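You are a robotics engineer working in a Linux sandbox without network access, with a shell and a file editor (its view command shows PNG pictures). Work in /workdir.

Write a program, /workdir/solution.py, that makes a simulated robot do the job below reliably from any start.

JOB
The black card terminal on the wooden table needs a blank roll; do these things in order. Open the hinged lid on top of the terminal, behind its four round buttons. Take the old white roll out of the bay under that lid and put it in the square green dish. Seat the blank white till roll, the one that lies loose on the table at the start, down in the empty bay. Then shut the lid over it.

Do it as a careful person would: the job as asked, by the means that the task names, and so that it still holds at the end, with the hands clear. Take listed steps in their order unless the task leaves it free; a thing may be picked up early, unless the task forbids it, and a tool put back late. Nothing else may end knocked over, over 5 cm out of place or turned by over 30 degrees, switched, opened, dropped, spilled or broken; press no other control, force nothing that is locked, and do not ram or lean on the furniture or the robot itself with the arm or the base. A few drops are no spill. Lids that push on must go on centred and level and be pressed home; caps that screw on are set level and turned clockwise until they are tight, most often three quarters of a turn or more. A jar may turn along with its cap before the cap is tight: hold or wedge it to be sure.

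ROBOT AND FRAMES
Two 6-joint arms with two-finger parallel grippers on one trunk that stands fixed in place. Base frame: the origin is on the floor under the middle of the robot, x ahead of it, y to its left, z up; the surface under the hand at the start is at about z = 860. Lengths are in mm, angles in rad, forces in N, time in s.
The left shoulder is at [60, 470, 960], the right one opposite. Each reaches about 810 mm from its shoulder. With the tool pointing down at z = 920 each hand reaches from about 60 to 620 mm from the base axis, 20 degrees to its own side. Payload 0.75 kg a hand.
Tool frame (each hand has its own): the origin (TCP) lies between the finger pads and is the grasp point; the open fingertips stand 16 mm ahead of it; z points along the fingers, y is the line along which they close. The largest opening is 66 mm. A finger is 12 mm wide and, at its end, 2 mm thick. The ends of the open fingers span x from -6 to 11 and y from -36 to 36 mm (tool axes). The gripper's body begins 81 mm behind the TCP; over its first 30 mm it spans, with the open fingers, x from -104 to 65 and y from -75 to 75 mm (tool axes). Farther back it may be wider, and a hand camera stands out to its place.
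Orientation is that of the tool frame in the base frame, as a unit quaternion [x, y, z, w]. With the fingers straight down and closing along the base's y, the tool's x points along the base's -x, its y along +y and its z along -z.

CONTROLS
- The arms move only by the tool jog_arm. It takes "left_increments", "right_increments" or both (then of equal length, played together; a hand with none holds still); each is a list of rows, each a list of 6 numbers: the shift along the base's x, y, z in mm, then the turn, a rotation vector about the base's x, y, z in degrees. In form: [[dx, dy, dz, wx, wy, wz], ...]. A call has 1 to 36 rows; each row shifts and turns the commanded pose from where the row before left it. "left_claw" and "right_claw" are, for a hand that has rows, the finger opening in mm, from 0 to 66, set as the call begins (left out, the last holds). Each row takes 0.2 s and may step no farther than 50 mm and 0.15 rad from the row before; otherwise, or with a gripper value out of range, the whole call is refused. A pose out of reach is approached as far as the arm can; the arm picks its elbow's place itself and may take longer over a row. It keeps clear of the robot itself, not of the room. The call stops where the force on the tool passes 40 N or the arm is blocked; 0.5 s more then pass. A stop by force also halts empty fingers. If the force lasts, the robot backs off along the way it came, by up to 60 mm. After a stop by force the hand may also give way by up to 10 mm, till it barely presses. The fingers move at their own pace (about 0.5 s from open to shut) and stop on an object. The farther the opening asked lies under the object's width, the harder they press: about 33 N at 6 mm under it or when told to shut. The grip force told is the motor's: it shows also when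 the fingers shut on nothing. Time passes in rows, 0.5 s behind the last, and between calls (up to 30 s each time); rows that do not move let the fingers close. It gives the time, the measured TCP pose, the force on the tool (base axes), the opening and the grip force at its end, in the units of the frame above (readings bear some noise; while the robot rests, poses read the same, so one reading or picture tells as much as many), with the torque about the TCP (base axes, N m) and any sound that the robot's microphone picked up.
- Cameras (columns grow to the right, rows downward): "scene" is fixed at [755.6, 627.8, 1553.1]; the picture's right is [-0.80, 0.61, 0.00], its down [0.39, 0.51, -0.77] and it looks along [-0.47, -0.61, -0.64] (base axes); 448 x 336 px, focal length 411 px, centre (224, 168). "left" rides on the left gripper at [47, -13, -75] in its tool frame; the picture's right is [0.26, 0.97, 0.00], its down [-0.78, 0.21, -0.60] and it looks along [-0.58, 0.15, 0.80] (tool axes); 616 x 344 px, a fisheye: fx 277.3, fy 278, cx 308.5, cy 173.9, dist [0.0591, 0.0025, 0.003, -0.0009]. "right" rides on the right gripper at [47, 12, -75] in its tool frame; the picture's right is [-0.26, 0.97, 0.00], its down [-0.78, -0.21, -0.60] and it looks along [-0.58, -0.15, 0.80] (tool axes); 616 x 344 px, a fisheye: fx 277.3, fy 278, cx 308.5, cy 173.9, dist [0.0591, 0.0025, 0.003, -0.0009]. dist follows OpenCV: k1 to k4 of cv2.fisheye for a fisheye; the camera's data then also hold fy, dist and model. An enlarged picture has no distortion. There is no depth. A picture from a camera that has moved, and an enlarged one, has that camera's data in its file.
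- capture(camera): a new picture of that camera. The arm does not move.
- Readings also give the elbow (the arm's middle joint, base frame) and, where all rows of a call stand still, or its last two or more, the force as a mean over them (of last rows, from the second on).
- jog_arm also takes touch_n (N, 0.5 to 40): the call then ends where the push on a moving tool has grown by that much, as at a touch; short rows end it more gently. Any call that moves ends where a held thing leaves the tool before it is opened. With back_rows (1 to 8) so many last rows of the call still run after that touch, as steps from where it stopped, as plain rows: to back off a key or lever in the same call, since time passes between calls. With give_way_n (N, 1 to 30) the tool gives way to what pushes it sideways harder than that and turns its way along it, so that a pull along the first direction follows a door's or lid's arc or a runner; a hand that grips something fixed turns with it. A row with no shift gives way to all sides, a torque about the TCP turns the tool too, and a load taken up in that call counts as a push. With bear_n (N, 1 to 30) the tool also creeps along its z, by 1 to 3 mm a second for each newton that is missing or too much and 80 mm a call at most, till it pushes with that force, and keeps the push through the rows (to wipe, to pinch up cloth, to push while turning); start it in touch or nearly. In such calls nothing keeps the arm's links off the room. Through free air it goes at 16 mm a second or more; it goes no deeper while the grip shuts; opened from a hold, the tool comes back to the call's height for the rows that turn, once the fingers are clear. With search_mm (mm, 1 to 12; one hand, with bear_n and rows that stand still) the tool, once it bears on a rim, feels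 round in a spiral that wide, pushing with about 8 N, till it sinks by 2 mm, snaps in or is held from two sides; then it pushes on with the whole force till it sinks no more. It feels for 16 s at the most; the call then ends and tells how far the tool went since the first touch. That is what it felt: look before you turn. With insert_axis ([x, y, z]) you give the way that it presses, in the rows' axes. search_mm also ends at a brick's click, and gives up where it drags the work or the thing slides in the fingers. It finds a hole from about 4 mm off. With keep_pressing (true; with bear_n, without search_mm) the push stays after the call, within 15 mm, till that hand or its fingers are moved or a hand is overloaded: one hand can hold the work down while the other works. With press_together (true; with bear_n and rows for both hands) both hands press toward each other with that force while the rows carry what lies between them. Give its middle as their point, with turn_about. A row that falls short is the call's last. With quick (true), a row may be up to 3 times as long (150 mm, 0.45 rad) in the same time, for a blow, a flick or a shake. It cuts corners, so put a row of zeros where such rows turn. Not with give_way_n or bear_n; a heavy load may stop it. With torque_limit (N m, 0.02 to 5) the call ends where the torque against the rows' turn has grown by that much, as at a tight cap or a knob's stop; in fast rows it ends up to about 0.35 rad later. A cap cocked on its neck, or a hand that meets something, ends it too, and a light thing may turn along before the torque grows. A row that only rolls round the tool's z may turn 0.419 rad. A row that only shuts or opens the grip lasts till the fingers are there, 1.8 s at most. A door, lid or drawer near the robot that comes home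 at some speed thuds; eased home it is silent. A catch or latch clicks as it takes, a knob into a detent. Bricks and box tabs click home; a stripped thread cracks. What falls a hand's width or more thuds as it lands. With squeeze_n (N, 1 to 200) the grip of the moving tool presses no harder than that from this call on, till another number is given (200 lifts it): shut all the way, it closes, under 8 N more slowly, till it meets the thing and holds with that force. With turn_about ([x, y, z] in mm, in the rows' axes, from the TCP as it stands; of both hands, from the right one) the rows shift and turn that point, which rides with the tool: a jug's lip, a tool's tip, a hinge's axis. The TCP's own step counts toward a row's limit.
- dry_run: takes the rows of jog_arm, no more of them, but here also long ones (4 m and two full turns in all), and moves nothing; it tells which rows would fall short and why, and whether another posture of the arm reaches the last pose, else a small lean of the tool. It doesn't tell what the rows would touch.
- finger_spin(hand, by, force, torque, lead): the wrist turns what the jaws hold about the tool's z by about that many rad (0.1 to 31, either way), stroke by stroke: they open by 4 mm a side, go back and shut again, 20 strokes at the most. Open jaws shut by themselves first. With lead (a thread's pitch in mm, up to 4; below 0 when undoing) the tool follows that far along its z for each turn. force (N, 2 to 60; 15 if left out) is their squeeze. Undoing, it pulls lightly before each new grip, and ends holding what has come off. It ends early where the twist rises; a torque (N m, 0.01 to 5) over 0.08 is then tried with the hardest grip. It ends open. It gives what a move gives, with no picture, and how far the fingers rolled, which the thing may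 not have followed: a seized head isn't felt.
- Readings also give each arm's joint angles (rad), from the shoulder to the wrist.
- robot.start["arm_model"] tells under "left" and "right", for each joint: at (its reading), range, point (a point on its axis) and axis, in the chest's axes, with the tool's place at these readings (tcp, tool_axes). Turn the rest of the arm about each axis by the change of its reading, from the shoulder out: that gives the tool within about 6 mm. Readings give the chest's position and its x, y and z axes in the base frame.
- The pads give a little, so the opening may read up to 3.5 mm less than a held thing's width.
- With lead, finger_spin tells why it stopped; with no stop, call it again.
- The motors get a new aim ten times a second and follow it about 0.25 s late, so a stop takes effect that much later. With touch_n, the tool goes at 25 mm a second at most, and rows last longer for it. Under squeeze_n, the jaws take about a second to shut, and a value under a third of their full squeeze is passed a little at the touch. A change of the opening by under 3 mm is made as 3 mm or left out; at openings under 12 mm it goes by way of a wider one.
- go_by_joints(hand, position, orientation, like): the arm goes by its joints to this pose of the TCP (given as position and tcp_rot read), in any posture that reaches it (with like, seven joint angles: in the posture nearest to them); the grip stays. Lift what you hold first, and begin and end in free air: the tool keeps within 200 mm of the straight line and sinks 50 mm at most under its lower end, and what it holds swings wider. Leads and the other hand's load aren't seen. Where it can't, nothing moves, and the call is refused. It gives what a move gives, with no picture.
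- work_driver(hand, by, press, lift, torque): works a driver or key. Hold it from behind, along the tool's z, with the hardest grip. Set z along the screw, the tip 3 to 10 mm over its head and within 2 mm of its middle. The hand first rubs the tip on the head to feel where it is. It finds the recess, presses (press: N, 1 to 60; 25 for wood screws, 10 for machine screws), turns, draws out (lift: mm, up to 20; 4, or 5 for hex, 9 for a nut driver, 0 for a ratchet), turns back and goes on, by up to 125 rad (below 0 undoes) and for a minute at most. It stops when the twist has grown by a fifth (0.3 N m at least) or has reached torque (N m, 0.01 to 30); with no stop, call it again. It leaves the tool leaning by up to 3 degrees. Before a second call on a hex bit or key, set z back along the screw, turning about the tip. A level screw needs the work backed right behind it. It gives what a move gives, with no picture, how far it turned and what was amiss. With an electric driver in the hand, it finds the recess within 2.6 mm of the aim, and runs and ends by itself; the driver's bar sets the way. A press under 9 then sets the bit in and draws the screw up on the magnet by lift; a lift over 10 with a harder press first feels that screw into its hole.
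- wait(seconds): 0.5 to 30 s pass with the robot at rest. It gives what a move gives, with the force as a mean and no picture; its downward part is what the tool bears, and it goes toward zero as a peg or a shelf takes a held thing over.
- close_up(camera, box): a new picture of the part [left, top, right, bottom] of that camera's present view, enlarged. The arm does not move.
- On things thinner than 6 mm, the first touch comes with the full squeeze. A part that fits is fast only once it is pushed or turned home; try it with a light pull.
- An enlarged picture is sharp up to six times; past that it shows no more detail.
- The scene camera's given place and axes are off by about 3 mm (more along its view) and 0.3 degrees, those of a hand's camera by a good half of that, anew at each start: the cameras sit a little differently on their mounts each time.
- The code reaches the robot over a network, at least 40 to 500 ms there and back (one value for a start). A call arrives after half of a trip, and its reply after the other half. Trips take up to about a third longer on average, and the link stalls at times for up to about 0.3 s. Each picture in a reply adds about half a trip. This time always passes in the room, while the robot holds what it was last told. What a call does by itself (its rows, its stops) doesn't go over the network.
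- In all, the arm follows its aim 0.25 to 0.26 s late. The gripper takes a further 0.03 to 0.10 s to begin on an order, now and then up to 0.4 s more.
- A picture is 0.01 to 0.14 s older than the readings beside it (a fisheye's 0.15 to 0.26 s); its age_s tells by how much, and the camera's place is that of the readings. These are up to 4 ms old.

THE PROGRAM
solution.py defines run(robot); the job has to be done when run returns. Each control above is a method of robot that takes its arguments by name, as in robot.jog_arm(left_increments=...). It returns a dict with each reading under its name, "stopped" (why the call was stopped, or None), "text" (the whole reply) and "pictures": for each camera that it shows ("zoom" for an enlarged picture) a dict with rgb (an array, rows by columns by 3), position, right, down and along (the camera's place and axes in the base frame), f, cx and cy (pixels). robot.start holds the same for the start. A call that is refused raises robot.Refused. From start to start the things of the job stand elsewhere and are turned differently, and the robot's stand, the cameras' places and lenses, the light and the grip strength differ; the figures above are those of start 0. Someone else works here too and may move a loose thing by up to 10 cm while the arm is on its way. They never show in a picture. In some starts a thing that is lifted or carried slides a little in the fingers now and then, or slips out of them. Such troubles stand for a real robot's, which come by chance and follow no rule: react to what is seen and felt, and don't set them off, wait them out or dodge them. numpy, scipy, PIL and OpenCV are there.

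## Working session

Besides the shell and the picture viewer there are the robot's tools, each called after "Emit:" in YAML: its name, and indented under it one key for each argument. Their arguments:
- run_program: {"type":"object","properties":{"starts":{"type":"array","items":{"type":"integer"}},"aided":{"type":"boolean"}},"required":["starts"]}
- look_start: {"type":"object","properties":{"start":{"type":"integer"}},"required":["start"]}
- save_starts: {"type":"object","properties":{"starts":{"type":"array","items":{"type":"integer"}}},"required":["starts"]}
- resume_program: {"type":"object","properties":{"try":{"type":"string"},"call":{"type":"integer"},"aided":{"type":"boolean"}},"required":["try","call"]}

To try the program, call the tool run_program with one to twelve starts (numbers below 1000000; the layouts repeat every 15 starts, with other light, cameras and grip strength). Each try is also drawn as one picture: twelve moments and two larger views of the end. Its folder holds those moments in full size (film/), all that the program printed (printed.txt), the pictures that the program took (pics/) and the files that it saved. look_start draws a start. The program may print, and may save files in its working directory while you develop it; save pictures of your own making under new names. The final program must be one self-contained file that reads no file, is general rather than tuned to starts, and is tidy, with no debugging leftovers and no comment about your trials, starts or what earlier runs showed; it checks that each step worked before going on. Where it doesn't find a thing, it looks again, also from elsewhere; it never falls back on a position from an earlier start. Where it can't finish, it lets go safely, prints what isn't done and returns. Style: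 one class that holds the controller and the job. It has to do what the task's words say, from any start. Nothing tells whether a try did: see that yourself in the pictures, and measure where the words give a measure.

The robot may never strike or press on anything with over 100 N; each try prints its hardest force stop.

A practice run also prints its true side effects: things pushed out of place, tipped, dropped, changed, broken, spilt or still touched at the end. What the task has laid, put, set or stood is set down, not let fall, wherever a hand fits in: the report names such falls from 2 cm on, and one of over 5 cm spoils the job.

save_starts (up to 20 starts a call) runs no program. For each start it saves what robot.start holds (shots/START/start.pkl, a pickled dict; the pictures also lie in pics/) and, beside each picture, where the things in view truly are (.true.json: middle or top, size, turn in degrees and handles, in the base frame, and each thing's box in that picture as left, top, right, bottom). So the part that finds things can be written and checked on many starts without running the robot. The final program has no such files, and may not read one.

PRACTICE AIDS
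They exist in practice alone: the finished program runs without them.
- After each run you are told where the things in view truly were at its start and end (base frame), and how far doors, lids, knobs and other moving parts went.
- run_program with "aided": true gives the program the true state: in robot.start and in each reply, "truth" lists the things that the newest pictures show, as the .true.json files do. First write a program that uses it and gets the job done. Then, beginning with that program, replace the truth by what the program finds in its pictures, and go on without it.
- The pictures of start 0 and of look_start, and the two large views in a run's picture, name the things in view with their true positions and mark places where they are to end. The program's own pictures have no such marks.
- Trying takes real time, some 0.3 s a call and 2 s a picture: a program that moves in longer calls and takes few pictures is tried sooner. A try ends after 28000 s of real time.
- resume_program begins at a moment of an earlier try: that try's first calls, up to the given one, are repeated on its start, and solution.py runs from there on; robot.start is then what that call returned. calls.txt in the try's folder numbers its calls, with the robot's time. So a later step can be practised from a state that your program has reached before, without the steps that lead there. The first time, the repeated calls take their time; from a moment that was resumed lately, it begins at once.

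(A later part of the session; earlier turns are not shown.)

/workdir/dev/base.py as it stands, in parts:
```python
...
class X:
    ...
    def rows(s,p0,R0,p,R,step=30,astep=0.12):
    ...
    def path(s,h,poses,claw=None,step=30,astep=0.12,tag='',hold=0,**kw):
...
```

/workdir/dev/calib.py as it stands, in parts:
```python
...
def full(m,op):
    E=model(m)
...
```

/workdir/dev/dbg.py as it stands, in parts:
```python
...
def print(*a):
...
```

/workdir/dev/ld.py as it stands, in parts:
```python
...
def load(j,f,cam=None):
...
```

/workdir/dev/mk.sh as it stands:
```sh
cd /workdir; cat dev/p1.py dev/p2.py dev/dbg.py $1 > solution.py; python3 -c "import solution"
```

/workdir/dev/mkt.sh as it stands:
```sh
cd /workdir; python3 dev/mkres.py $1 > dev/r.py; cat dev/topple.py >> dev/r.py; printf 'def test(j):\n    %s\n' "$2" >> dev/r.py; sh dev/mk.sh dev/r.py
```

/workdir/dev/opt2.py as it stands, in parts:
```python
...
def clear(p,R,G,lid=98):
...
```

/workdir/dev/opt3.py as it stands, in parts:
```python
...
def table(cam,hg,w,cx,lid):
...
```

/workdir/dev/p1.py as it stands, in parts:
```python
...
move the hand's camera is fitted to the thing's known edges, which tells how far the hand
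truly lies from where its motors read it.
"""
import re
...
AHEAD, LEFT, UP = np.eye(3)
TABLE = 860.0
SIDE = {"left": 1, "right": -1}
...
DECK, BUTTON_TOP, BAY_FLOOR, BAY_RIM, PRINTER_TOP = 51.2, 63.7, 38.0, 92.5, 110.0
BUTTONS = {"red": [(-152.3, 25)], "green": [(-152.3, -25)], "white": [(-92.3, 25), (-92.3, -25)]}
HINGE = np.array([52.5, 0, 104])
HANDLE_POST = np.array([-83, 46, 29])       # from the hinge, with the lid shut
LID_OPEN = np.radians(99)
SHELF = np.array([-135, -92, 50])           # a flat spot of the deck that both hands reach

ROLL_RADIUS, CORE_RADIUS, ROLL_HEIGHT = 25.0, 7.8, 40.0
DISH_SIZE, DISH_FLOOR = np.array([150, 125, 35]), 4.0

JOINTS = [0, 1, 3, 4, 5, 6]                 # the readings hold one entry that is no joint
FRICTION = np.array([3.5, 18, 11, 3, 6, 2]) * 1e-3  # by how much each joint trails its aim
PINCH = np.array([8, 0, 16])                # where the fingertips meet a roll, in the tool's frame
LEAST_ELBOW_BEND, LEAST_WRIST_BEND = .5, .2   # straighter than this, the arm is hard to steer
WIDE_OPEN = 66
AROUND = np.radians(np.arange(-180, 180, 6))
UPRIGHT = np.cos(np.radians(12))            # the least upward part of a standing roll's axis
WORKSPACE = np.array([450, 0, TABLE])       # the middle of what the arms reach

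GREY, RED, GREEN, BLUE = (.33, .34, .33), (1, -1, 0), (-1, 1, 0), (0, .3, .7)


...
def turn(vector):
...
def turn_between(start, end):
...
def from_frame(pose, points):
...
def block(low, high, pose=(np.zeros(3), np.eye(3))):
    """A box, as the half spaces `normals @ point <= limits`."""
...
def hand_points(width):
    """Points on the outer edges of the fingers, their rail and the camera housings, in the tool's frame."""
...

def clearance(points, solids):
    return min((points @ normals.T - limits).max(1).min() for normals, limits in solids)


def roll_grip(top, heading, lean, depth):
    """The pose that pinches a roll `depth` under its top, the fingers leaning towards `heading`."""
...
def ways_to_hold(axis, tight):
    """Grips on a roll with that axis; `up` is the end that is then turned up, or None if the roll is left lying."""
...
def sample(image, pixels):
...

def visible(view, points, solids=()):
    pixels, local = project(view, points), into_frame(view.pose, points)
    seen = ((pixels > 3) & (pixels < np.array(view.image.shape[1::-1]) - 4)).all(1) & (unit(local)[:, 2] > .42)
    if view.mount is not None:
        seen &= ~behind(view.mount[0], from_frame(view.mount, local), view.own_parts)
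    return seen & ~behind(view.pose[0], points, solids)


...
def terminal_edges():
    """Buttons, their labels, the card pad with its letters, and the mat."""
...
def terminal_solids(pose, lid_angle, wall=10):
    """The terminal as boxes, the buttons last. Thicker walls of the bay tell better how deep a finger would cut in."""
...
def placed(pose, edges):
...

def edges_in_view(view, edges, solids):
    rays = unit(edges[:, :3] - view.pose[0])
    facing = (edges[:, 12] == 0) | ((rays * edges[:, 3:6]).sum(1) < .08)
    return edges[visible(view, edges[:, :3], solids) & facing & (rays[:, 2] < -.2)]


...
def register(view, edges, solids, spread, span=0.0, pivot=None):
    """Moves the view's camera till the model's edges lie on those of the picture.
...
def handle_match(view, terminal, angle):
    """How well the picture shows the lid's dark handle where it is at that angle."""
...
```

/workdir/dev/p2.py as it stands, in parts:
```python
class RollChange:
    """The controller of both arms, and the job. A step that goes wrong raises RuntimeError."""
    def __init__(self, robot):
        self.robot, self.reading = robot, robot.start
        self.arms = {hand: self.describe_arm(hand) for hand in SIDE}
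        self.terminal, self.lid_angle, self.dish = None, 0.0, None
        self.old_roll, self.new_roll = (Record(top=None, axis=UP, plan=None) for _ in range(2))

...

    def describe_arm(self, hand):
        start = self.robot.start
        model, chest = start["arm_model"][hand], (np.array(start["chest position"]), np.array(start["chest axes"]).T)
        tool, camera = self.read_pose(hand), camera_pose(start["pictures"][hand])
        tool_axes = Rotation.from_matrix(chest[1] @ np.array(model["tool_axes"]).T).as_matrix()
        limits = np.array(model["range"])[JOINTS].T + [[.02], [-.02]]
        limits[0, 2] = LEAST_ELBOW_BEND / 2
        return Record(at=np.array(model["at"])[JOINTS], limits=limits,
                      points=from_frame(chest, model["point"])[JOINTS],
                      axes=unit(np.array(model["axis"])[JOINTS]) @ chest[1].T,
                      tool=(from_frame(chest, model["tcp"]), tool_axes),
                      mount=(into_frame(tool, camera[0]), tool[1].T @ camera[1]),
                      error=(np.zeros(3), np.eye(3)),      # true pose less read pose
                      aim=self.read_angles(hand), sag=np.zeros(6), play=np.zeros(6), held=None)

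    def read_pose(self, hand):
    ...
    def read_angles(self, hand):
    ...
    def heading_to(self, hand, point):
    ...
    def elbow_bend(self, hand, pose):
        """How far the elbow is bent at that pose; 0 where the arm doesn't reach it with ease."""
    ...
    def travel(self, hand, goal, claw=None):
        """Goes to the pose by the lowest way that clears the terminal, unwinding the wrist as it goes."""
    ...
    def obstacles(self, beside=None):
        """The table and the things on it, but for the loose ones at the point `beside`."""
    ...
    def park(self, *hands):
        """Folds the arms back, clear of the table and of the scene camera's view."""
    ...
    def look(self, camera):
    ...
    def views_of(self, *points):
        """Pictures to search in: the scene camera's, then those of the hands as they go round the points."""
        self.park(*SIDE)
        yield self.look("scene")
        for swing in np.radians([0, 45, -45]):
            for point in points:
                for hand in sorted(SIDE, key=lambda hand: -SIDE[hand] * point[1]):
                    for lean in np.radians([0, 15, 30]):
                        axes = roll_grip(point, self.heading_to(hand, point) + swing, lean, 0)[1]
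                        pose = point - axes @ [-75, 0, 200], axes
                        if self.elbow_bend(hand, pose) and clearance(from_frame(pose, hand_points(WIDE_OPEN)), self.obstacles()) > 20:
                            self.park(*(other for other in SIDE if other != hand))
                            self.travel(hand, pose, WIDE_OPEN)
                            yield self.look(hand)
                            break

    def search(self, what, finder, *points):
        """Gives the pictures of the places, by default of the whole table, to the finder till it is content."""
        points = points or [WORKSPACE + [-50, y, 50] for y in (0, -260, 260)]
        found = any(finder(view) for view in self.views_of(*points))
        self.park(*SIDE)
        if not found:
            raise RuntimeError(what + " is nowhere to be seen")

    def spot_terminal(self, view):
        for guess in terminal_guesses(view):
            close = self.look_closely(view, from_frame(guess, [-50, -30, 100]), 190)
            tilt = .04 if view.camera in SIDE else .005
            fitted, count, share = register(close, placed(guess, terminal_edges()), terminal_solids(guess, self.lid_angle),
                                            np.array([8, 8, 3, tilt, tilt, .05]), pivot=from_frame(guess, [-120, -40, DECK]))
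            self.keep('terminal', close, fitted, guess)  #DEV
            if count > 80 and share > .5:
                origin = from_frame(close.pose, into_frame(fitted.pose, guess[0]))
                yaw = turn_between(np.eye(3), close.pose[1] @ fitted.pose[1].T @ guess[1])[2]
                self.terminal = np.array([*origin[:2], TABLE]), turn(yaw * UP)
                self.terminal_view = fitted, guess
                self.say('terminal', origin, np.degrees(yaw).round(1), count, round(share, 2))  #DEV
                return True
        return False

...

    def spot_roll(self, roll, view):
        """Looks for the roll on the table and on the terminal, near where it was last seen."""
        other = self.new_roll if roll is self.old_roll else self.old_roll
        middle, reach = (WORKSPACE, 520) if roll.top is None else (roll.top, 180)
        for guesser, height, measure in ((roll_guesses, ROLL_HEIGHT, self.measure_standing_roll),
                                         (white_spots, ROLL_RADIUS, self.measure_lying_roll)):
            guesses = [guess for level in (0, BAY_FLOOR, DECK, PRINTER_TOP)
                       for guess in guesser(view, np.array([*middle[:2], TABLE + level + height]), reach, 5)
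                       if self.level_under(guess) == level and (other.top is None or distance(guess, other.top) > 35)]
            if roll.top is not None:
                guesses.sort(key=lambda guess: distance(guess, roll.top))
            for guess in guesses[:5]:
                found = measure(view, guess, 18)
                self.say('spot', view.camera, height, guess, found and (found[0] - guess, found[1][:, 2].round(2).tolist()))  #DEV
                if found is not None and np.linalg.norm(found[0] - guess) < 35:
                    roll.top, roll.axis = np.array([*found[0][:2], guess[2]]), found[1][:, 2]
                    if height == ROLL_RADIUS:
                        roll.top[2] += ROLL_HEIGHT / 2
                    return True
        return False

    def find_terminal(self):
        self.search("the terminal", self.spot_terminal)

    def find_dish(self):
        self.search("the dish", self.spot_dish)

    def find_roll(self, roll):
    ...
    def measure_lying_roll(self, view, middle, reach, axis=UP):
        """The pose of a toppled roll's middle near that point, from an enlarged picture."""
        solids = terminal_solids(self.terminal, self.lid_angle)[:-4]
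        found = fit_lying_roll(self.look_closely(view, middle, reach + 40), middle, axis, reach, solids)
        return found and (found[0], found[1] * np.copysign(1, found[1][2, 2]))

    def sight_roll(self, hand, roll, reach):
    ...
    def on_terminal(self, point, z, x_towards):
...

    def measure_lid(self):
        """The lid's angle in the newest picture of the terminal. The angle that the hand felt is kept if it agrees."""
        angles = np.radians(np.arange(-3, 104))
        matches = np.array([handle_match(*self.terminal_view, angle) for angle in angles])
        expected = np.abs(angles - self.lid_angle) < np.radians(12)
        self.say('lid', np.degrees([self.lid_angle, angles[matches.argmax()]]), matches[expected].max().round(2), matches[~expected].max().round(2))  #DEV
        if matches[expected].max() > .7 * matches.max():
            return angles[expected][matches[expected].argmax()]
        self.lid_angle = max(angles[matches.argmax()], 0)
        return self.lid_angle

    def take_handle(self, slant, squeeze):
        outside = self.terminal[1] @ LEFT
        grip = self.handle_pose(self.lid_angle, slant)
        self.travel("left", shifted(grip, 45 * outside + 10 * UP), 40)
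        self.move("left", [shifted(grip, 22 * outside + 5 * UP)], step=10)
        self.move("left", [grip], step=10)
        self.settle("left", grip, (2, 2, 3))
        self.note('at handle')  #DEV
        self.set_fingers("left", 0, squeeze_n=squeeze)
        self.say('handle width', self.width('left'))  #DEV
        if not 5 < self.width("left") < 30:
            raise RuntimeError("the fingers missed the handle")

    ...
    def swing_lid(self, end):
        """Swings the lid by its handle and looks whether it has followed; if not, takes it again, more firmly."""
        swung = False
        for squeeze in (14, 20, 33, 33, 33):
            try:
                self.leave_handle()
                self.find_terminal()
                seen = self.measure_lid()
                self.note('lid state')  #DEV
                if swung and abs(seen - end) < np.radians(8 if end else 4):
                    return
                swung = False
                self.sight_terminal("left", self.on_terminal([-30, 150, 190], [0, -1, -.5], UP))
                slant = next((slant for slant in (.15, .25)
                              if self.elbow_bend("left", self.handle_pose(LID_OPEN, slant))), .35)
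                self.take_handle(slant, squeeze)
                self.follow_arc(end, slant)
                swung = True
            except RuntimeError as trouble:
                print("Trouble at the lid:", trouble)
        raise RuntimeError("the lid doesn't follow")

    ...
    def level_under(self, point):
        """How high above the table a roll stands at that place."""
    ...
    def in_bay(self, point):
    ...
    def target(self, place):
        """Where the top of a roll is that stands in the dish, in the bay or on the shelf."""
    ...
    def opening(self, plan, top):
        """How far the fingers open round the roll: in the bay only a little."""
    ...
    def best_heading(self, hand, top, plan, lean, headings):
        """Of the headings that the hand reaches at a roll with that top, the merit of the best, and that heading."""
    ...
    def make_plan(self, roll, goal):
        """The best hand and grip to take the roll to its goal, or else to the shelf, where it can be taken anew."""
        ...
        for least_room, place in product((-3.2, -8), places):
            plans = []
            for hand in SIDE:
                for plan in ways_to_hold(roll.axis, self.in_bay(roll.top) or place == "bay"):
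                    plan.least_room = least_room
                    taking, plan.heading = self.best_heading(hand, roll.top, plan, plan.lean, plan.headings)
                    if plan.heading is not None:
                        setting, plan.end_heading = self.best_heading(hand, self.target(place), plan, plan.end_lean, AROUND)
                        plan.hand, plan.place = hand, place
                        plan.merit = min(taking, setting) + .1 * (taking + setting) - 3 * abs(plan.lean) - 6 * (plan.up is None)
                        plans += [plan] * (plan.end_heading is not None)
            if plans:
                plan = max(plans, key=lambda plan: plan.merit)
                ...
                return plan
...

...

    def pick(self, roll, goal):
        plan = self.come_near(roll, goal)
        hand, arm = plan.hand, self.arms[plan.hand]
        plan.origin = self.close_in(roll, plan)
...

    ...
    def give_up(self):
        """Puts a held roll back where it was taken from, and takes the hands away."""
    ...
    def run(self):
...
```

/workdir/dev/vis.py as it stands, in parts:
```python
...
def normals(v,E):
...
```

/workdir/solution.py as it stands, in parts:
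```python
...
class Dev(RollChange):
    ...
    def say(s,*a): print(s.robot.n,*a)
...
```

View /workdir/dev/m.png

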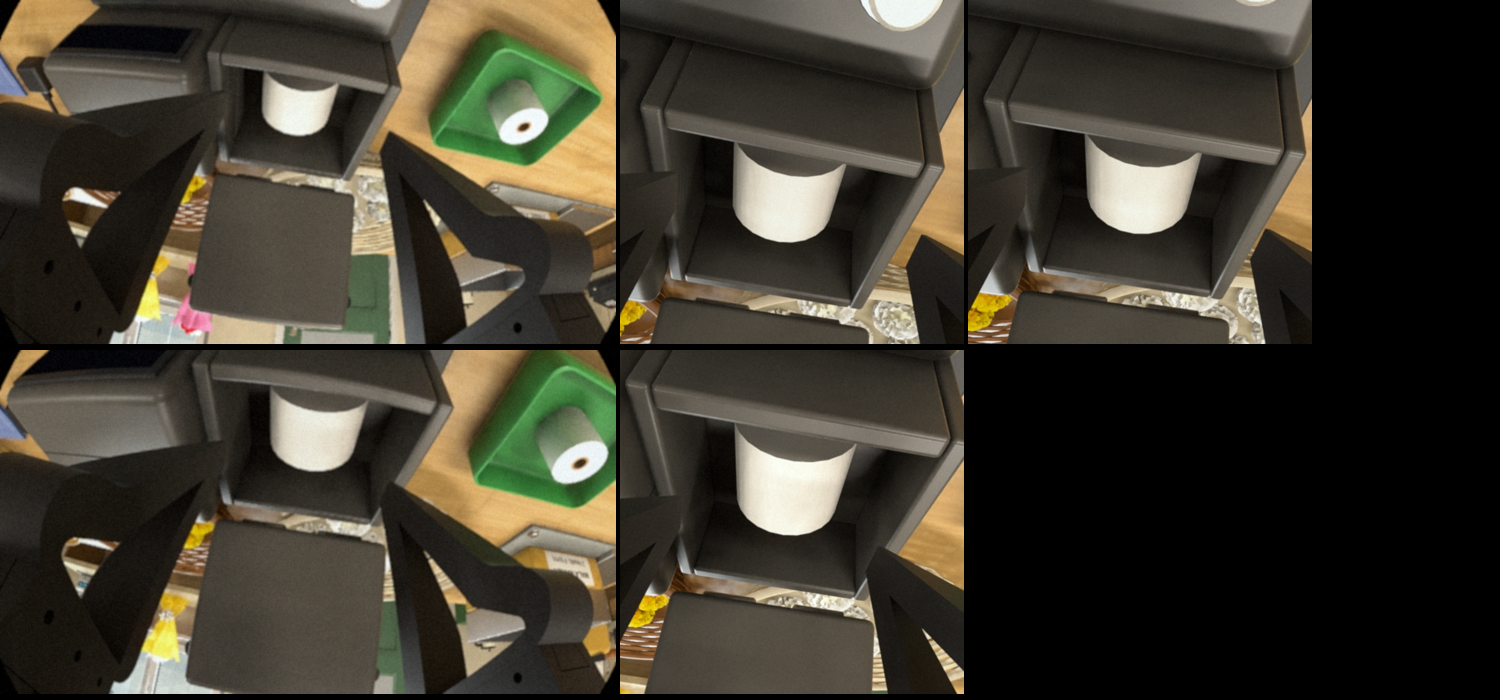

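```bash
cd /workdir && cat > dev/e16.py <<'E'
import sys,pickle,glob,re,cv2
sys.path.insert(0,'/workdir')
import numpy as np, solution as S
runs=sorted(glob.glob('runs/026_*')+glob.glob('runs/027_*')+glob.glob('runs/017_*')+glob.glob('runs/013_*'))
W=np.full((880,1400,3),255,np.uint8)
ang=np.arange(-3,104)
def plot(j,ys,c):
    x0,y0=j%4*350,j//4*220
    pts=np.int32([(x0+10+3*(a+3),y0+190-200*y) for a,y in zip(ang,ys)]); cv2.polylines(W,[pts],False,c,1,cv2.LINE_AA)
for j,r in enumerate(runs):
    try: moves,kept=pickle.load(open(r+'/log.pkl','rb'))
    except Exception as e: print(r,e); continue
    lids=[int(l.split()[0]) for l in open(r+'/log.txt') if re.match(r'\d+ lid \[',l)]
    for i,n in enumerate(lids):
        k=[k for k in kept if k[1]=='terminal' and k[0]<=n][-1]
        v=k[2]; v.image=v.image.astype(np.float32)
        if i in(0,1): plot(j,[S.handle_match(v,k[3],np.radians(x)) for x in ang],[(255,0,0),(0,0,255)][i])
        if i in (0,2):
            k=[k for k in kept if k[1]=='sight' and k[0]>=n][0]
            v=k[2]; v.image=v.image.astype(np.float32)
            plot(j,[S.handle_match(v,k[3],np.radians(x)) for x in ang],(200,200,0) if i==0 else (0,160,255))
    plot(j,0*ang,(0,0,0)); cv2.putText(W,r[5:],(j%4*350+100,j//4*220+20),0,.5,(0,0,0))
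cv2.imwrite('dev/m.png',W)
E
python3 dev/e16.py
```

```text
(no output)
```

View /workdir/dev/m.png

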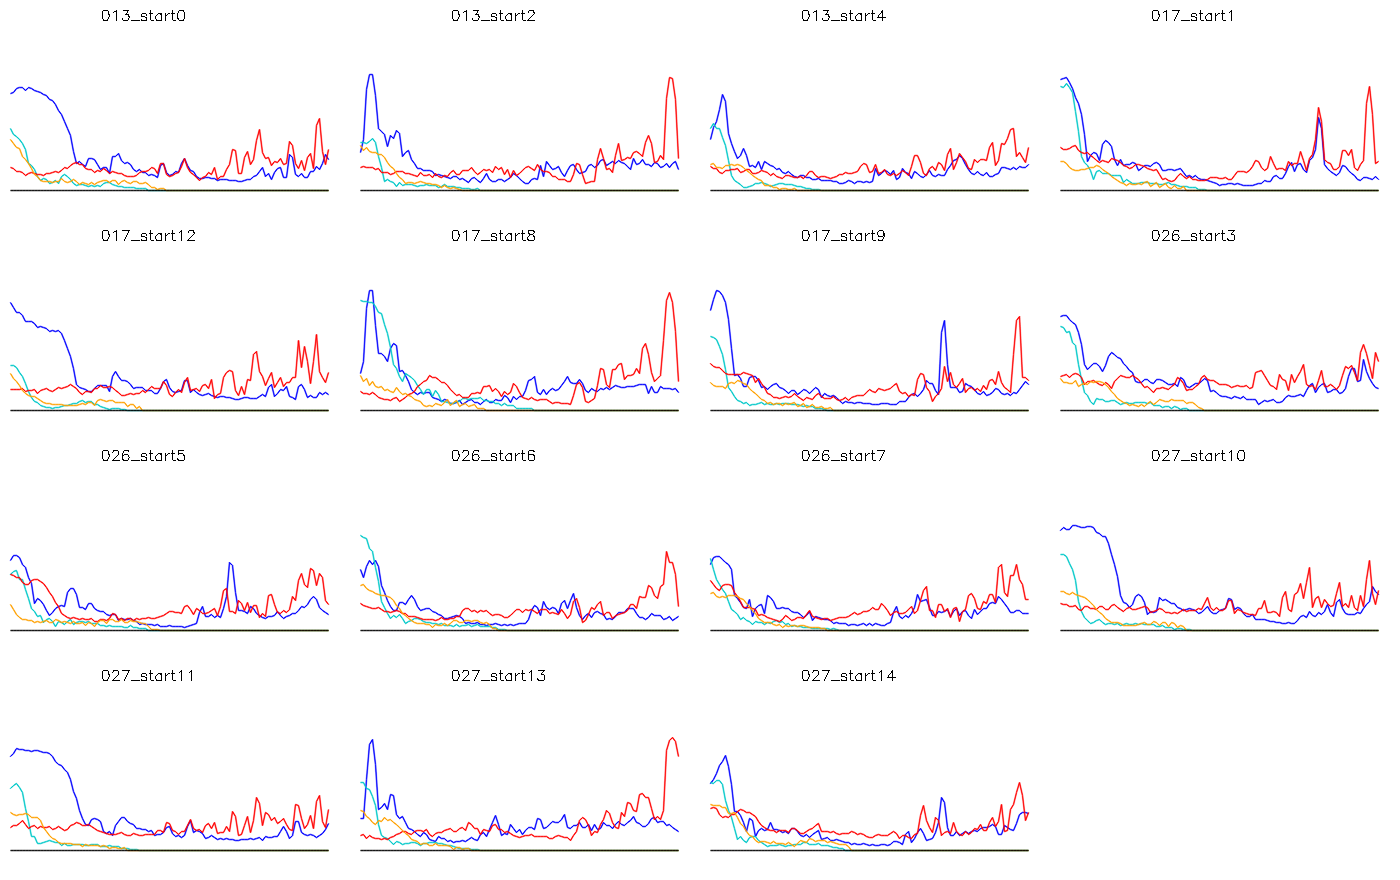

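```bash
cd /workdir && python3 - <<'E'
p=open('dev/p2.py').read()
a=p.index('    def measure_lid(self):'); b=p.index('    def take_handle(')
p=p[:a]+'''    def check_lid(self):
        """Keeps the lid's angle as the hand felt it, unless the newest picture clearly shows another."""
        angles = np.radians(np.arange(-3, 104))
        matches = np.array([handle_match(*self.terminal_view, angle) for angle in angles])
        expected = np.abs(angles - self.lid_angle) < np.radians(4) + .08 * self.lid_angle
        self.say('lid', np.degrees([self.lid_angle, angles[matches.argmax()]]), matches[expected].max().round(2), matches[~expected].max().round(2))  #DEV
        if matches[expected].max() < .6 * matches.max():
            self.lid_angle = max(angles[matches.argmax()], 0)

'''+p[b:]
p=p.replace('''                seen = self.measure_lid()
''','''                self.check_lid()
''').replace("if swung and abs(seen - end) < np.radians(8 if end else 4):","if swung and abs(self.lid_angle - end) < np.radians(12 if end else 4):")
p=p.replace("        self.terminal, self.lid_angle, self.dish = None, 0.0, None\n","        self.terminal, self.terminal_view, self.lid_angle, self.dish = None, None, 0.0, None\n")
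open('dev/p2.py','w').write(p)
E
cat > dev/final.sh <<'E'
cd /workdir; { cat dev/p1.py dev/p2.py | grep -v '#DEV$'; printf 'def run(robot):\n    RollChange(robot).run()\n'; } > solution.py; python3 -c "import solution"
E
sh dev/final.sh; awk 'length>120{print NR": "length": "$0}' solution.py; tail -8 solution.py; python3 -m pyflakes solution.py 2>&1 | head; wc solution.py; grep -h -E "arc (-6|99)" runs/02[67]_*/log.txt | cut -c1-80
```

```text
363: 125:     image, tried, step = cv2.GaussianBlur(view.image, (0, 0), blur), pixels[:, None] + shifts, 1.25 * blur * normals[:, None]
424: 121:             scores = [sample(spots[name], (from_frame((origin, axes), [[[x, y, 0]]]) - points[0, 0])[..., :2] / 2).item()
506: 124:     return ((edges.mean(0) + edges.min(0)) / 2 * visible(view, points, [block((-104, -52, -11), (0, 52, 1.5), lid)])).mean()
536: 122:         return np.array(self.reading[hand + "_position"]), Rotation.from_quat(self.reading[hand + "_tcp_rot"]).as_matrix()
593: 122:                     rows.append([*(row[0] - command[0]).tolist(), *np.degrees(turn_between(command[1], row[1])).tolist()])
640: 126:             solids += terminal_solids(self.terminal, self.lid_angle, 40 if beside is not None and self.in_bay(beside) else 10)
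680: 123:         reply = self.robot.close_up(camera=view.camera, box=[int(value) for value in (*(middle - half), *(middle + half))])
693: 134:                         if self.elbow_bend(hand, pose) and clearance(from_frame(pose, hand_points(WIDE_OPEN)), self.obstacles()) > 20:
711: 123:             fitted, count, share = register(close, placed(guess, terminal_edges()), terminal_solids(guess, self.lid_angle),
712: 125:                                             np.array([8, 8, 3, tilt, tilt, .05]), pivot=from_frame(guess, [-120, -40, DECK]))
754: 122:         places = [] if roll.top is None else [np.array([*roll.top[:2], TABLE + self.level_under(roll.top) + ROLL_HEIGHT])]
816: 121:         """The left hand's pose on the near post of the lid's handle. As the lid rises, the fingers slant to reach it."""
818: 131:         post, axes = self.on_terminal(HINGE + lid @ HANDLE_POST, [slant * part, -1, .6 * part - .5], turn(.96 * angle * LEFT) @ UP)
943: 124:                         setting, plan.end_heading = self.best_heading(hand, self.target(place), plan, plan.end_lean, AROUND)
945: 128:                         plan.merit = min(taking, setting) + .1 * (taking + setting) - 3 * abs(plan.lean) - 6 * (plan.up is None)
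                steps[0][1]()
                steps.pop(0)
            print("Done: the old roll is in the dish, the blank one is in the bay, and the lid is shut.")
        except (RuntimeError, self.robot.Refused) as trouble:
            self.give_up()
            print(f"Stopped: {trouble}. Not done: {'; '.join(name for name, _ in steps)}.")
def run(robot):
    RollChange(robot).run()
python3.13: No module named pyflakes
 1138  7044 59885 solution.py
20 arc 99 [ 81.7  44.4 185.9] F [-25.5, 7.5, 6.1] w 10.7 
150 arc -6 [-33.9  50.8 120.8] F [-0.6, 2.1, 3.7] w 8.1 
20 arc 99 [ 82.6  44.  182.2] F [-23.8, 8.5, 4.7] w 12.3 
151 arc -6 [-32.1  52.9 126. ] F [6.2, 2.1, 6.4] w 10.2 
20 arc 99 [ 81.3  43.2 184.6] F [-21.1, 0.6, 6.8] w 10.7 
169 arc -6 [-32.8  51.7 124.3] F [4.5, 0.8, 5.9] w 9.4 
22 arc 99 [ 85.2  49.1 188.5] F [-23.9, 8.6, 6.6] w 11.2 
166 arc -6 [-35.2  51.  119.6] F [-6.1, 5.3, 2.7] w 7.5 
20 arc 99 [ 82.7  46.  184.1] F [-22.6, 9.8, 4.6] w 11.8 
178 arc -6 [-34.2  49.1 119.7] F [-1.3, 2.1, 0.8] w 8.9 
20 arc 99 [ 83.8  47.6 183.7] F [-23.7, 7.5, 5.0] w 10.9 
149 arc -6 [-34.4  53.1 119.9] F [2.8, 2.5, 3.1] w 8.8 
20 arc 99 [ 86.7  50.2 182. ] F [-24.8, 8.7, 5.6] w 11.9 
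151 arc -6 [-35.4  53.3 117.6] F [1.2, 1.6, 5.0] w 8.2 
20 arc 99 [ 84.2  45.7 180.6] F [-28.0, 5.7, 4.0] w 12.2 
146 arc -6 [-34.   52.7 121. ] F [1.9, 2.0, 5.7] w 9.4 
```

```bash
cd /workdir && python3 - <<'E'
def edit(path, pairs):
    p=open(path).read()
    for a,b in pairs:
        assert p.count(a)==1,(a,p.count(a))
        p=p.replace(a,b)
    open(path,'w').write(p)
edit('dev/p1.py',[
('''    image, tried, step = cv2.GaussianBlur(view.image, (0, 0), blur), pixels[:, None] + shifts, 1.25 * blur * normals[:, None]
''','''    image = cv2.GaussianBlur(view.image, (0, 0), blur)
    tried, step = pixels[:, None] + shifts, 1.25 * blur * normals[:, None]
'''),
('''            scores = [sample(spots[name], (from_frame((origin, axes), [[[x, y, 0]]]) - points[0, 0])[..., :2] / 2).item()
                      for name in spots for x, y in BUTTONS[name]]
''','''            on_map = origin - points[0, 0], axes
            scores = [sample(spots[name], from_frame(on_map, [[[x, y, 0]]])[..., :2] / 2).item()
                      for name in spots for x, y in BUTTONS[name]]
'''),
('''    return ((edges.mean(0) + edges.min(0)) / 2 * visible(view, points, [block((-104, -52, -11), (0, 52, 1.5), lid)])).mean()
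''','''    seen = visible(view, points, [block((-104, -52, -11), (0, 52, 1.5), lid)])
    return ((edges.mean(0) + edges.min(0)) / 2 * seen).mean()
'''),
('''JOINTS = [0, 1, 3, 4, 5, 6]                 # the readings hold one entry that is no joint
FRICTION = np.array([3.5, 18, 11, 3, 6, 2]) * 1e-3  # by how much each joint trails its aim
PINCH = np.array([8, 0, 16])                # where the fingertips meet a roll, in the tool's frame
LEAST_ELBOW_BEND, LEAST_WRIST_BEND = .5, .2   # straighter than this, the arm is hard to steer
WIDE_OPEN = 66
AROUND = np.radians(np.arange(-180, 180, 6))
UPRIGHT = np.cos(np.radians(12))            # the least upward part of a standing roll's axis
WORKSPACE = np.array([450, 0, TABLE])       # the middle of what the arms reach

GREY, RED, GREEN, BLUE =''','''JOINTS = [0, 1, 3, 4, 5, 6]                         # the readings hold one entry that is no joint
FRICTION = np.array([3.5, 18, 11, 3, 6, 2]) * 1e-3  # by how much each joint trails its aim
LEAST_ELBOW_BEND, LEAST_WRIST_BEND = .5, .2         # straighter than this, the arm is hard to steer
PINCH = np.array([8, 0, 16])                        # where the fingertips meet a roll, in the tool's frame
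WORKSPACE = np.array([450, 0, TABLE])               # the middle of what the arms reach
UPRIGHT = np.cos(np.radians(12))                    # the least upward part of a standing roll's axis
AROUND = np.radians(np.arange(-180, 180, 6))        # headings to try
WIDE_OPEN = 66

# Mixes of a picture's red, green and blue in which edges are sought; white paper stands out best in blue.
GREY, RED, GREEN, BLUE ='''),
('''HANDLE_POST = np.array([-83, 46, 29])       # from the hinge, with the lid shut
LID_OPEN = np.radians(99)
SHELF = np.array([-135, -92, 50])           # a flat spot of the deck that both hands reach
''','''LID_OPEN = np.radians(99)
HANDLE_POST = np.array([-83, 46, 29])               # from the hinge, with the lid shut
SHELF = np.array([-135, -92, 50])                   # a flat spot of the deck that both hands reach
'''),
('''truly lies from where its motors read it.
"""''','''truly lies from where its motors read it. Every step ends with a fresh look at its result
and is taken up again from what that look shows.
"""'''),
('''def edges_in_view(view, edges, solids):
''','''def edges_in_view(view, edges, solids):
    """The edge points that are neither hidden nor seen too flatly."""
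'''),
('''def visible(view, points, solids=()):
''','''def visible(view, points, solids=()):
    """Which points lie in the picture, hidden neither by the solids nor by the camera's own hand."""
'''),
('''def clearance(points, solids):
''','''def clearance(points, solids):
    """About how far the points keep from the solids; below 0, how deep they cut in."""
'''),
])
edit('dev/p2.py',[
('''        return np.array(self.reading[hand + "_position"]), Rotation.from_quat(self.reading[hand + "_tcp_rot"]).as_matrix()
''','''        axes = Rotation.from_quat(self.reading[hand + "_tcp_rot"]).as_matrix()
        return np.array(self.reading[hand + "_position"]), axes
'''),
('''                    rows.append([*(row[0] - command[0]).tolist(), *np.degrees(turn_between(command[1], row[1])).tolist()])
''','''                    rows.append(np.r_[row[0] - command[0], np.degrees(turn_between(command[1], row[1]))].tolist())
'''),
('''            solids += terminal_solids(self.terminal, self.lid_angle, 40 if beside is not None and self.in_bay(beside) else 10)
''','''            wall = 40 if beside is not None and self.in_bay(beside) else 10
            solids += terminal_solids(self.terminal, self.lid_angle, wall)
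'''),
('''        reply = self.robot.close_up(camera=view.camera, box=[int(value) for value in (*(middle - half), *(middle + half))])
''','''        reply = self.robot.close_up(camera=view.camera, box=np.r_[middle - half, middle + half].astype(int).tolist())
'''),
('''        for swing in np.radians([0, 45, -45]):
            for point in points:
                for hand in sorted(SIDE, key=lambda hand: -SIDE[hand] * point[1]):
                    for lean in np.radians([0, 15, 30]):
                        axes = roll_grip(point, self.heading_to(hand, point) + swing, lean, 0)[1]
                        pose = point - axes @ [-75, 0, 200], axes
                        if self.elbow_bend(hand, pose) and clearance(from_frame(pose, hand_points(WIDE_OPEN)), self.obstacles()) > 20:
                            self.park(*(other for other in SIDE if other != hand))
                            self.travel(hand, pose, WIDE_OPEN)
                            yield self.look(hand)
                            break
''','''        for swing, point in product(np.radians([0, 45, -45]), points):
            for hand in sorted(SIDE, key=lambda hand: -SIDE[hand] * point[1]):
                for lean in np.radians([0, 15, 30]):
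                    axes = roll_grip(point, self.heading_to(hand, point) + swing, lean, 0)[1]
                    pose = point - axes @ [-75, 0, 200], axes
                    room = clearance(from_frame(pose, hand_points(WIDE_OPEN)), self.obstacles())
                    if room > 20 and self.elbow_bend(hand, pose):
                        self.park(*(other for other in SIDE if other != hand))
                        self.travel(hand, pose, WIDE_OPEN)
                        yield self.look(hand)
                        break
'''),
('''            fitted, count, share = register(close, placed(guess, terminal_edges()), terminal_solids(guess, self.lid_angle),
                                            np.array([8, 8, 3, tilt, tilt, .05]), pivot=from_frame(guess, [-120, -40, DECK]))
''','''            edges, solids = placed(guess, terminal_edges()), terminal_solids(guess, self.lid_angle)
            fitted, count, share = register(close, edges, solids, np.array([8, 8, 3, tilt, tilt, .05]),
                                            pivot=from_frame(guess, [-120, -40, DECK]))
'''),
('''        places = [] if roll.top is None else [np.array([*roll.top[:2], TABLE + self.level_under(roll.top) + ROLL_HEIGHT])]
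''','''        places = []
        if roll.top is not None:
            places.append(np.array([*roll.top[:2], TABLE + self.level_under(roll.top) + ROLL_HEIGHT]))
'''),
('''        """The left hand's pose on the near post of the lid's handle. As the lid rises, the fingers slant to reach it."""
''','''        """The left hand's pose on the near post of the lid's handle; the fingers slant as the lid rises."""
'''),
('''        post, axes = self.on_terminal(HINGE + lid @ HANDLE_POST, [slant * part, -1, .6 * part - .5], turn(.96 * angle * LEFT) @ UP)
''','''        post, axes = self.on_terminal(HINGE + lid @ HANDLE_POST, [slant * part, -1, .6 * part - .5],
                                      turn(.96 * angle * LEFT) @ UP)
'''),
('''            plans = []
            for hand in SIDE:
                for plan in ways_to_hold(roll.axis, self.in_bay(roll.top) or place == "bay"):
                    plan.least_room = least_room
                    taking, plan.heading = self.best_heading(hand, roll.top, plan, plan.lean, plan.headings)
                    if plan.heading is not None:
                        setting, plan.end_heading = self.best_heading(hand, self.target(place), plan, plan.end_lean, AROUND)
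                        plan.hand, plan.place = hand, place
                        plan.merit = min(taking, setting) + .1 * (taking + setting) - 3 * abs(plan.lean) - 6 * (plan.up is None)
                        plans += [plan] * (plan.end_heading is not None)
''','''            plans, target = [], self.target(place)
            for hand in SIDE:
                for plan in ways_to_hold(roll.axis, self.in_bay(roll.top) or place == "bay"):
                    plan.hand, plan.place, plan.least_room = hand, place, least_room
                    taking, plan.heading = self.best_heading(hand, roll.top, plan, plan.lean, plan.headings)
                    if plan.heading is None:
                        continue
                    setting, plan.end_heading = self.best_heading(hand, target, plan, plan.end_lean, AROUND)
                    if plan.end_heading is not None:
                        drawbacks = 3 * abs(plan.lean) + 6 * (plan.up is None)
                        plan.merit = min(taking, setting) + .1 * (taking + setting) - drawbacks
                        plans.append(plan)
'''),
('''    def describe_arm(self, hand):
        start''','''    def describe_arm(self, hand):
        """The arm's kinematics and camera mount, and what the controller keeps track of for it."""
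        start'''),
('''                      error=(np.zeros(3), np.eye(3)),      # true pose less read pose
                      aim=self.read_angles(hand), sag=np.zeros(6), play=np.zeros(6), held=None)
''','''                      error=(np.zeros(3), np.eye(3)),       # the true pose less the read one
                      aim=self.read_angles(hand),           # the joint angles last commanded
                      sag=np.zeros(6),                      # how far each joint rests short of its aim
                      play=np.zeros(6),                     # which way each joint's friction is taken up
                      held=None)                            # the held roll's top face, in the tool's frame
'''),
('''    def pick(self, roll, goal):
''','''    def pick(self, roll, goal):
        """Grips the roll, checks the grip by the fingers' opening, and lifts it clear."""
'''),
('''    def take_handle(self, slant, squeeze):
''','''    def take_handle(self, slant, squeeze):
        """Grips the handle's post from the side, and checks the grip by the fingers' opening."""
'''),
('''        except (RuntimeError, self.robot.Refused) as trouble:
            self.give_up()
''','''        except Exception as trouble:
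            self.give_up()
'''),
('''        except (RuntimeError, self.robot.Refused) as trouble:
            print("The hands could''','''        except Exception as trouble:
            print("The hands could'''),
])
E
sed -i "s/printf 'def run/printf '\\\\n\\\\ndef run/" dev/final.sh; sh dev/final.sh; awk 'length>120{print NR": "length": "$0}' solution.py; tail -8 solution.py
python3 - <<'E'
import ast,re
src=open('/workdir/solution.py').read()
t=ast.parse(src)
names=[n.name for n in ast.walk(t) if isinstance(n,ast.FunctionDef)]+[x.id for n in t.body if isinstance(n,ast.Assign) for tg in n.targets for x in ast.walk(tg) if isinstance(x,ast.Name)]
print([n for n in names if len(re.findall(r'\b'+n+r'\b',src))<2])
print(re.findall(r'self\.(say|note|keep|logmove)\b',src))
E
cd /workdir; sh dev/mkt.sh 0 "prepare(j); j.pick(j.new_roll,'bay'); j.travel(j.new_roll.plan.hand, shifted(j.pose(j.new_roll.plan.hand),[0,40,60])); j.give_up(); j.note('lifted'); j.dish=j.dish[0]+[0,0,0],j.dish[1]; j.new_roll.top=j.new_roll.top+[0,-260,0]; j.find_roll(j.new_roll)"
```

```text
            print("Done: the old roll is in the dish, the blank one is in the bay, and the lid is shut.")
        except Exception as trouble:
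            self.give_up()
            print(f"Stopped: {trouble}. Not done: {'; '.join(name for name, _ in steps)}.")


def run(robot):
    RollChange(robot).run()
['__init__']
[]
```

Emit:
resume_program:
  try: "013_start0"
  call: 68
  aided: true

```text
start 0: the program ran to its end; ended at 201 s after 57 calls; force stops 0; side effects: none; picture: runs/028_start0/film.png
truly, at the start (base frame, mm): card terminal lid middle [494.0, 76.0, 962.0], turned to -0.0 degrees (shut 0.0, open 100.0); foam dish middle [478.0, 286.0, 877.0], turned 92.0 degrees; till roll middle [342.0, -251.0, 880.0], turned 180.0 degrees; card terminal cancel button middle [345.0, 100.0, 921.0], slid to -0.0 (shut 0.0, open 6.0); card terminal enter button middle [345.0, 50.0, 921.0], slid to -0.0 (shut 0.0, open 6.0); card terminal hundred button middle [405.0, 100.0, 921.0], slid to -0.0 (shut 0.0, open 6.0); card terminal fifty button middle [405.0, 50.0, 921.0], slid to -0.0 (shut 0.0, open 6.0); card terminal middle [425.0, 20.0, 915.0], turned -90.0 degrees; card terminal cord middle [546.0, -160.0, 898.0]; card terminal plug middle [530.0, -220.0, 881.0], turned 90.0 degrees
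truly, at the end (base frame, mm): card terminal lid middle [558.0, 77.0, 1019.0], turned to 100.0 degrees (shut 0.0, open 100.0); till roll middle [479.0, 284.0, 884.0], turned -19.0 degrees; foam dish middle [480.0, 285.0, 877.0], turned 92.0 degrees; till roll middle [343.0, -249.0, 880.0], turned 180.0 degrees; card terminal roll bay top [497.0, 76.0, 898.0], turned -90.0 degrees; card terminal cancel button middle [345.0, 101.0, 921.0], slid to -0.0 (shut 0.0, open 6.0); card terminal enter button middle [345.0, 51.0, 921.0], slid to -0.0 (shut 0.0, open 6.0); card terminal hundred button middle [405.0, 101.0, 921.0], slid to -0.0 (shut 0.0, open 6.0); card terminal fifty button middle [405.0, 51.0, 921.0], slid to -0.0 (shut 0.0, open 6.0); marigold head middle [399.0, 450.0, 874.0], turned 90.0 degrees; card terminal plug middle [530.0, -220.0, 881.0], turned 90.0 degrees; card terminal middle [425.0, 21.0, 915.0], turned -90.0 degrees; card terminal cord middle [546.0, -160.0, 898.0]; microfibre cloth middle [439.0, -479.0, 863.0], its own corners [[613.0, -639.0, 863.0], [598.0, -317.0, 863.0], [276.0, -325.0, 861.0], [290.0, -648.0, 863.0]], 100% lying open; marigold head middle [380.0, 540.0, 874.0], turned 140.0 degrees
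truly, parts that move: card terminal lid turns from 0 (shut) to 100 (open) degrees: -0 at the start, -0 to 100 on the way, 100 at the end; card terminal cancel button slides from 0 (shut) to 6 (open) mm: -0 at the start, -0 to -0 on the way, -0 at the end; card terminal enter button slides from 0 (shut) to 6 (open) mm: -0 at the start, -0 to -0 on the way, -0 at the end; card terminal hundred button slides from 0 (shut) to 6 (open) mm: -0 at the start, -0 to -0 on the way, -0 at the end; card terminal fifty button slides from 0 (shut) to 6 (open) mm: -0 at the start, -0 to -0 on the way, -0 at the end; garland table hook drawer slides from 0 (shut) to 330 (open) mm: 0 at the start, 0 to 0 on the way, 0 at the end; garland table seed drawer slides from 0 (shut) to 330 (open) mm: 0 at the start, 0 to 0 on the way, 0 at the end
^^^^^
  File "solution.py", line 778, in find_roll
    self.search("the roll", lambda view: self.spot_roll(roll, view), *places)
    ~~~~~~~~~~~^^^^^^
```

```bash
cd /workdir && cut -c1-150 runs/028_start0/log.txt | tail -42
```

```text
0 lying 47 0.53 0.16 [ 270.1 -442.   885.8] [0.26, 0.97, 0.02]
32 spot scene 25.0 [ 268.  -451.3  885. ] None
0 lying 0 0.0 0.2 [ 252.  -491.3  885. ] [0.5, 0.87, 0.0]
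33 spot scene 25.0 [ 240.  -507.3  885. ] None
0 lying 0 0.0 0.87 [ 265.8 -601.9  878.2] [0.72, -0.0, -0.69]
34 spot scene 25.0 [ 278.  -589.3  885. ] None
0 lying 34 0.39 0.7 [ 292.9 -342.3  891.3] [-0.1, 0.98, -0.15]
35 spot scene 25.0 [ 276.  -353.3  885. ] None
0 lying 20 0.23 0.97 [ 166.9 -606.8  889.7] [0.97, 0.22, 0.13]
36 spot scene 25.0 [ 174.  -585.3  885. ] None
0 lying 26 0.36 0.85 [ 239.1 -551.5  886.9] [0.88, 0.47, 0.02]
39 spot right 25.0 [ 236.  -545.3  885. ] None
0 lying 24 0.53 0.21 [ 447.4 -690.1  878.5] [-0.01, 0.84, -0.54]
40 spot right 25.0 [ 454.  -687.3  885. ] None
43 spot right 40.0 [ 184.  -335.3  900. ] None
0 lying 23 0.56 0.86 [ 244.1 -555.8  885.7] [-0.99, -0.01, -0.11]
44 spot right 25.0 [ 254.  -533.3  885. ] None
0 lying 23 0.33 0.9 [ 325.1 -692.4  883. ] [-0.01, 0.95, -0.32]
45 spot right 25.0 [ 316.  -687.3  885. ] None
0 lying 24 0.35 0.86 [ 420.4 -688.7  891.7] [-0.01, 0.95, -0.32]
46 spot right 25.0 [ 420.  -687.3  885. ] None
0 lying 25 0.35 0.84 [ 156.8 -369.   884.7] [0.98, 0.02, -0.17]
47 spot right 25.0 [ 154.  -379.3  885. ] None
50 spot right 40.0 [ 354.  -679.3  900. ] None
0 lying 25 0.28 0.85 [ 240.5 -456.6  962.1] [-0.04, 1.0, -0.05]
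51 spot right 25.0 [ 246.  -475.3  885. ] None
0 lying 25 0.45 0.9 [ 256.8 -575.6  886.5] [1.0, 0.08, -0.01]
52 spot right 25.0 [ 260.  -567.3  885. ] None
0 lying 41 0.47 0.4 [ 380.1 -674.9  896.1] [-0.01, 0.75, -0.67]
53 spot right 25.0 [ 358.  -677.3  885. ] None
0 lying 26 0.37 0.9 [ 138.6 -587.7  882.7] [-0.01, 0.87, -0.49]
54 spot right 25.0 [ 154.  -585.3  885. ] None
0 lying 25 0.37 0.1 [ 443.8 -630.2  953.2] [0.85, 0.41, 0.34]
55 spot right 25.0 [ 514.  -673.3  885. ] None
^^^^^
  File "solution.py", line 778, in find_roll
    self.search("the roll", lambda view: self.spot_roll(roll, view), *places)
    ~~~~~~~~~~~^^^^^^^^^^^^^^^^^^^^^^^^^^^^^^^^^^^^^^^^^^^^^^^^^^^^^^^^^^^^^^
  File "solution.py", line 721, in search
    raise RuntimeError(what + " is nowhere to be seen")
RuntimeError: the roll is nowhere to be seen
```

```bash
cd /workdir && python3 - <<'E'
def edit(path, pairs):
    p=open(path).read()
    for a,b in pairs:
        assert p.count(a)==1,(a,p.count(a))
        p=p.replace(a,b)
    open(path,'w').write(p)
edit('dev/p2.py',[
('''    def search(self, what, finder, *points):
        """Gives the pictures of the places, by default of the whole table, to the finder till it is content."""
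''','''    def search(self, finder, *points):
        """Whether the finder is content with some picture of the places, by default of the whole table."""
'''),
('''        if not found:
            raise RuntimeError(what + " is nowhere to be seen")
''','''        return found
'''),
('''    def spot_roll(self, roll, view):
        """Looks for the roll on the table and on the terminal, near where it was last seen."""
''','''    def spot_roll(self, roll, view, middle, reach):
        """Looks for the roll, standing or toppled, on the table and the terminal within reach of that point."""
'''),
('''        middle, reach = (WORKSPACE, 520) if roll.top is None else (roll.top, 180)
''',''),
('''        self.search("the terminal", self.spot_terminal)
''','''        if not self.search(self.spot_terminal):
            raise RuntimeError("the terminal is nowhere to be seen")
'''),
('''        self.search("the dish", self.spot_dish)
''','''        if not self.search(self.spot_dish):
            raise RuntimeError("the dish is nowhere to be seen")
'''),
('''        places = []
        if roll.top is not None:
            places.append(np.array([*roll.top[:2], TABLE + self.level_under(roll.top) + ROLL_HEIGHT]))
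        self.search("the roll", lambda view: self.spot_roll(roll, view), *places)
''','''        """Looks for the roll round where it was last seen, then all over the table."""
        if roll.top is not None:
            last = np.array([*roll.top[:2], TABLE + self.level_under(roll.top) + ROLL_HEIGHT])
            if self.search(lambda view: self.spot_roll(roll, view, last, 180), last):
                return
        if not self.search(lambda view: self.spot_roll(roll, view, WORKSPACE, 520)):
            raise RuntimeError("the roll is nowhere to be seen")
'''),
('''    def spot_terminal(self, view):
''','''    def spot_terminal(self, view):
        """Looks for the terminal's buttons, and fits its edges to an enlarged picture of them."""
'''),
])
E
sh dev/mkt.sh 0 "prepare(j); j.new_roll.top=j.new_roll.top+[0,-260,0]; j.find_roll(j.new_roll); j.say('found',j.new_roll.top); j.views_of0=j.views_of; import itertools; j.views_of=lambda *p: itertools.islice(j.views_of0(*p),1,None); j.find_terminal(); j.find_dish(); j.new_roll.top=None; j.find_roll(j.new_roll); j.say('found',j.new_roll.top)"
```

```text
(no output)
```

Emit:
resume_program:
  try: "013_start0"
  call: 68

```text
start 0: the program ran to its end; ended at 201 s after 65 calls; force stops 0; side effects: none; picture: runs/029_start0/film.png
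truly, at the start (base frame, mm): card terminal lid middle [494.0, 76.0, 962.0], turned to -0.0 degrees (shut 0.0, open 100.0); foam dish middle [478.0, 286.0, 877.0], turned 92.0 degrees; till roll middle [342.0, -251.0, 880.0], turned 180.0 degrees; card terminal cancel button middle [345.0, 100.0, 921.0], slid to -0.0 (shut 0.0, open 6.0); card terminal enter button middle [345.0, 50.0, 921.0], slid to -0.0 (shut 0.0, open 6.0); card terminal hundred button middle [405.0, 100.0, 921.0], slid to -0.0 (shut 0.0, open 6.0); card terminal fifty button middle [405.0, 50.0, 921.0], slid to -0.0 (shut 0.0, open 6.0); card terminal middle [425.0, 20.0, 915.0], turned -90.0 degrees; card terminal cord middle [546.0, -160.0, 898.0]; card terminal plug middle [530.0, -220.0, 881.0], turned 90.0 degrees
truly, at the end (base frame, mm): card terminal lid middle [558.0, 77.0, 1019.0], turned to 100.0 degrees (shut 0.0, open 100.0); till roll middle [479.0, 284.0, 884.0], turned -19.0 degrees; foam dish middle [480.0, 285.0, 877.0], turned 92.0 degrees; till roll middle [342.0, -251.0, 880.0], turned 180.0 degrees; card terminal roll bay top [497.0, 76.0, 898.0], turned -90.0 degrees; card terminal cancel button middle [345.0, 101.0, 921.0], slid to -0.0 (shut 0.0, open 6.0); card terminal enter button middle [345.0, 51.0, 921.0], slid to -0.0 (shut 0.0, open 6.0); card terminal hundred button middle [405.0, 101.0, 921.0], slid to -0.0 (shut 0.0, open 6.0); card terminal fifty button middle [405.0, 51.0, 921.0], slid to -0.0 (shut 0.0, open 6.0); marigold head middle [399.0, 450.0, 874.0], turned 90.0 degrees; card terminal middle [425.0, 21.0, 915.0], turned -90.0 degrees; card terminal plug middle [530.0, -220.0, 881.0], turned 90.0 degrees; card terminal cord middle [546.0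, -160.0, 898.0]
truly, parts that move: card terminal lid turns from 0 (shut) to 100 (open) degrees: -0 at the start, -0 to 100 on the way, 100 at the end; card terminal cancel button slides from 0 (shut) to 6 (open) mm: -0 at the start, -0 to -0 on the way, -0 at the end; card terminal enter button slides from 0 (shut) to 6 (open) mm: -0 at the start, -0 to -0 on the way, -0 at the end; card terminal hundred button slides from 0 (shut) to 6 (open) mm: -0 at the start, -0 to -0 on the way, -0 at the end; card terminal fifty button slides from 0 (shut) to 6 (open) mm: -0 at the start, -0 to -0 on the way, -0 at the end; garland table seed drawer slides from 0 (shut) to 330 (open) mm: 0 at the start, 0 to 0 on the way, 0 at the end; garland table tissue drawer slides from 0 (shut) to 330 (open) mm: 0 at the start, 0 to 0 on the way, 0 at the end; garland table hook drawer slides from 0 (shut) to 330 (open) mm: 0 at the start, 0 to 0 on the way, 0 at the end
```

```bash
cd /workdir && grep -v -E "None$|lying" runs/029_start0/log.txt | cut -c1-150 | tail -20; ls shots | tr '\n' ' '; sh dev/final.sh; cp solution.py dev/final_v1.py; grep -n -E "DEV|print" solution.py
```

```text
2 terminal [491.6  74.4 858. ] 0.1 213 0.93
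3 dish [474. 282. 860.] 0.77
5 spot scene 40.0 [ 336. -250.  900.] (array([ 0.7, -1. , -0.4]), [-0.0, -0.0, 1.0])
35 spot scene 40.0 [ 338. -250.  900.] (array([-1.3, -1.1, -0.4]), [-0.0, -0.0, 1.0])
35 found [ 336.7 -251.1  900. ]
39 terminal [502.4  68.2 864.1] 0.4 209 0.96
43 dish [495.3 281.3 860. ] 0.65
63 spot right 40.0 [ 334. -254.  900.] (array([ 0.3,  0.6, -0.5]), [0.03, -0.0, 1.0])
64 found [ 334.3 -253.4  900. ]
0 1 10 11 12 13 14 2 3 4 5 6 7 8 9 900:                print("Trouble at the lid:", trouble)
1111:                            print("Not done: the roll lies on its side in the bay and could not be stood up.")
1118:                print("Trouble with the roll:", trouble)
1147:            print("The hands could not be taken clear:", trouble)
1159:            print("Done: the old roll is in the dish, the blank one is in the bay, and the lid is shut.")
1162:            print(f"Stopped: {trouble}. Not done: {'; '.join(name for name, _ in steps)}.")
```

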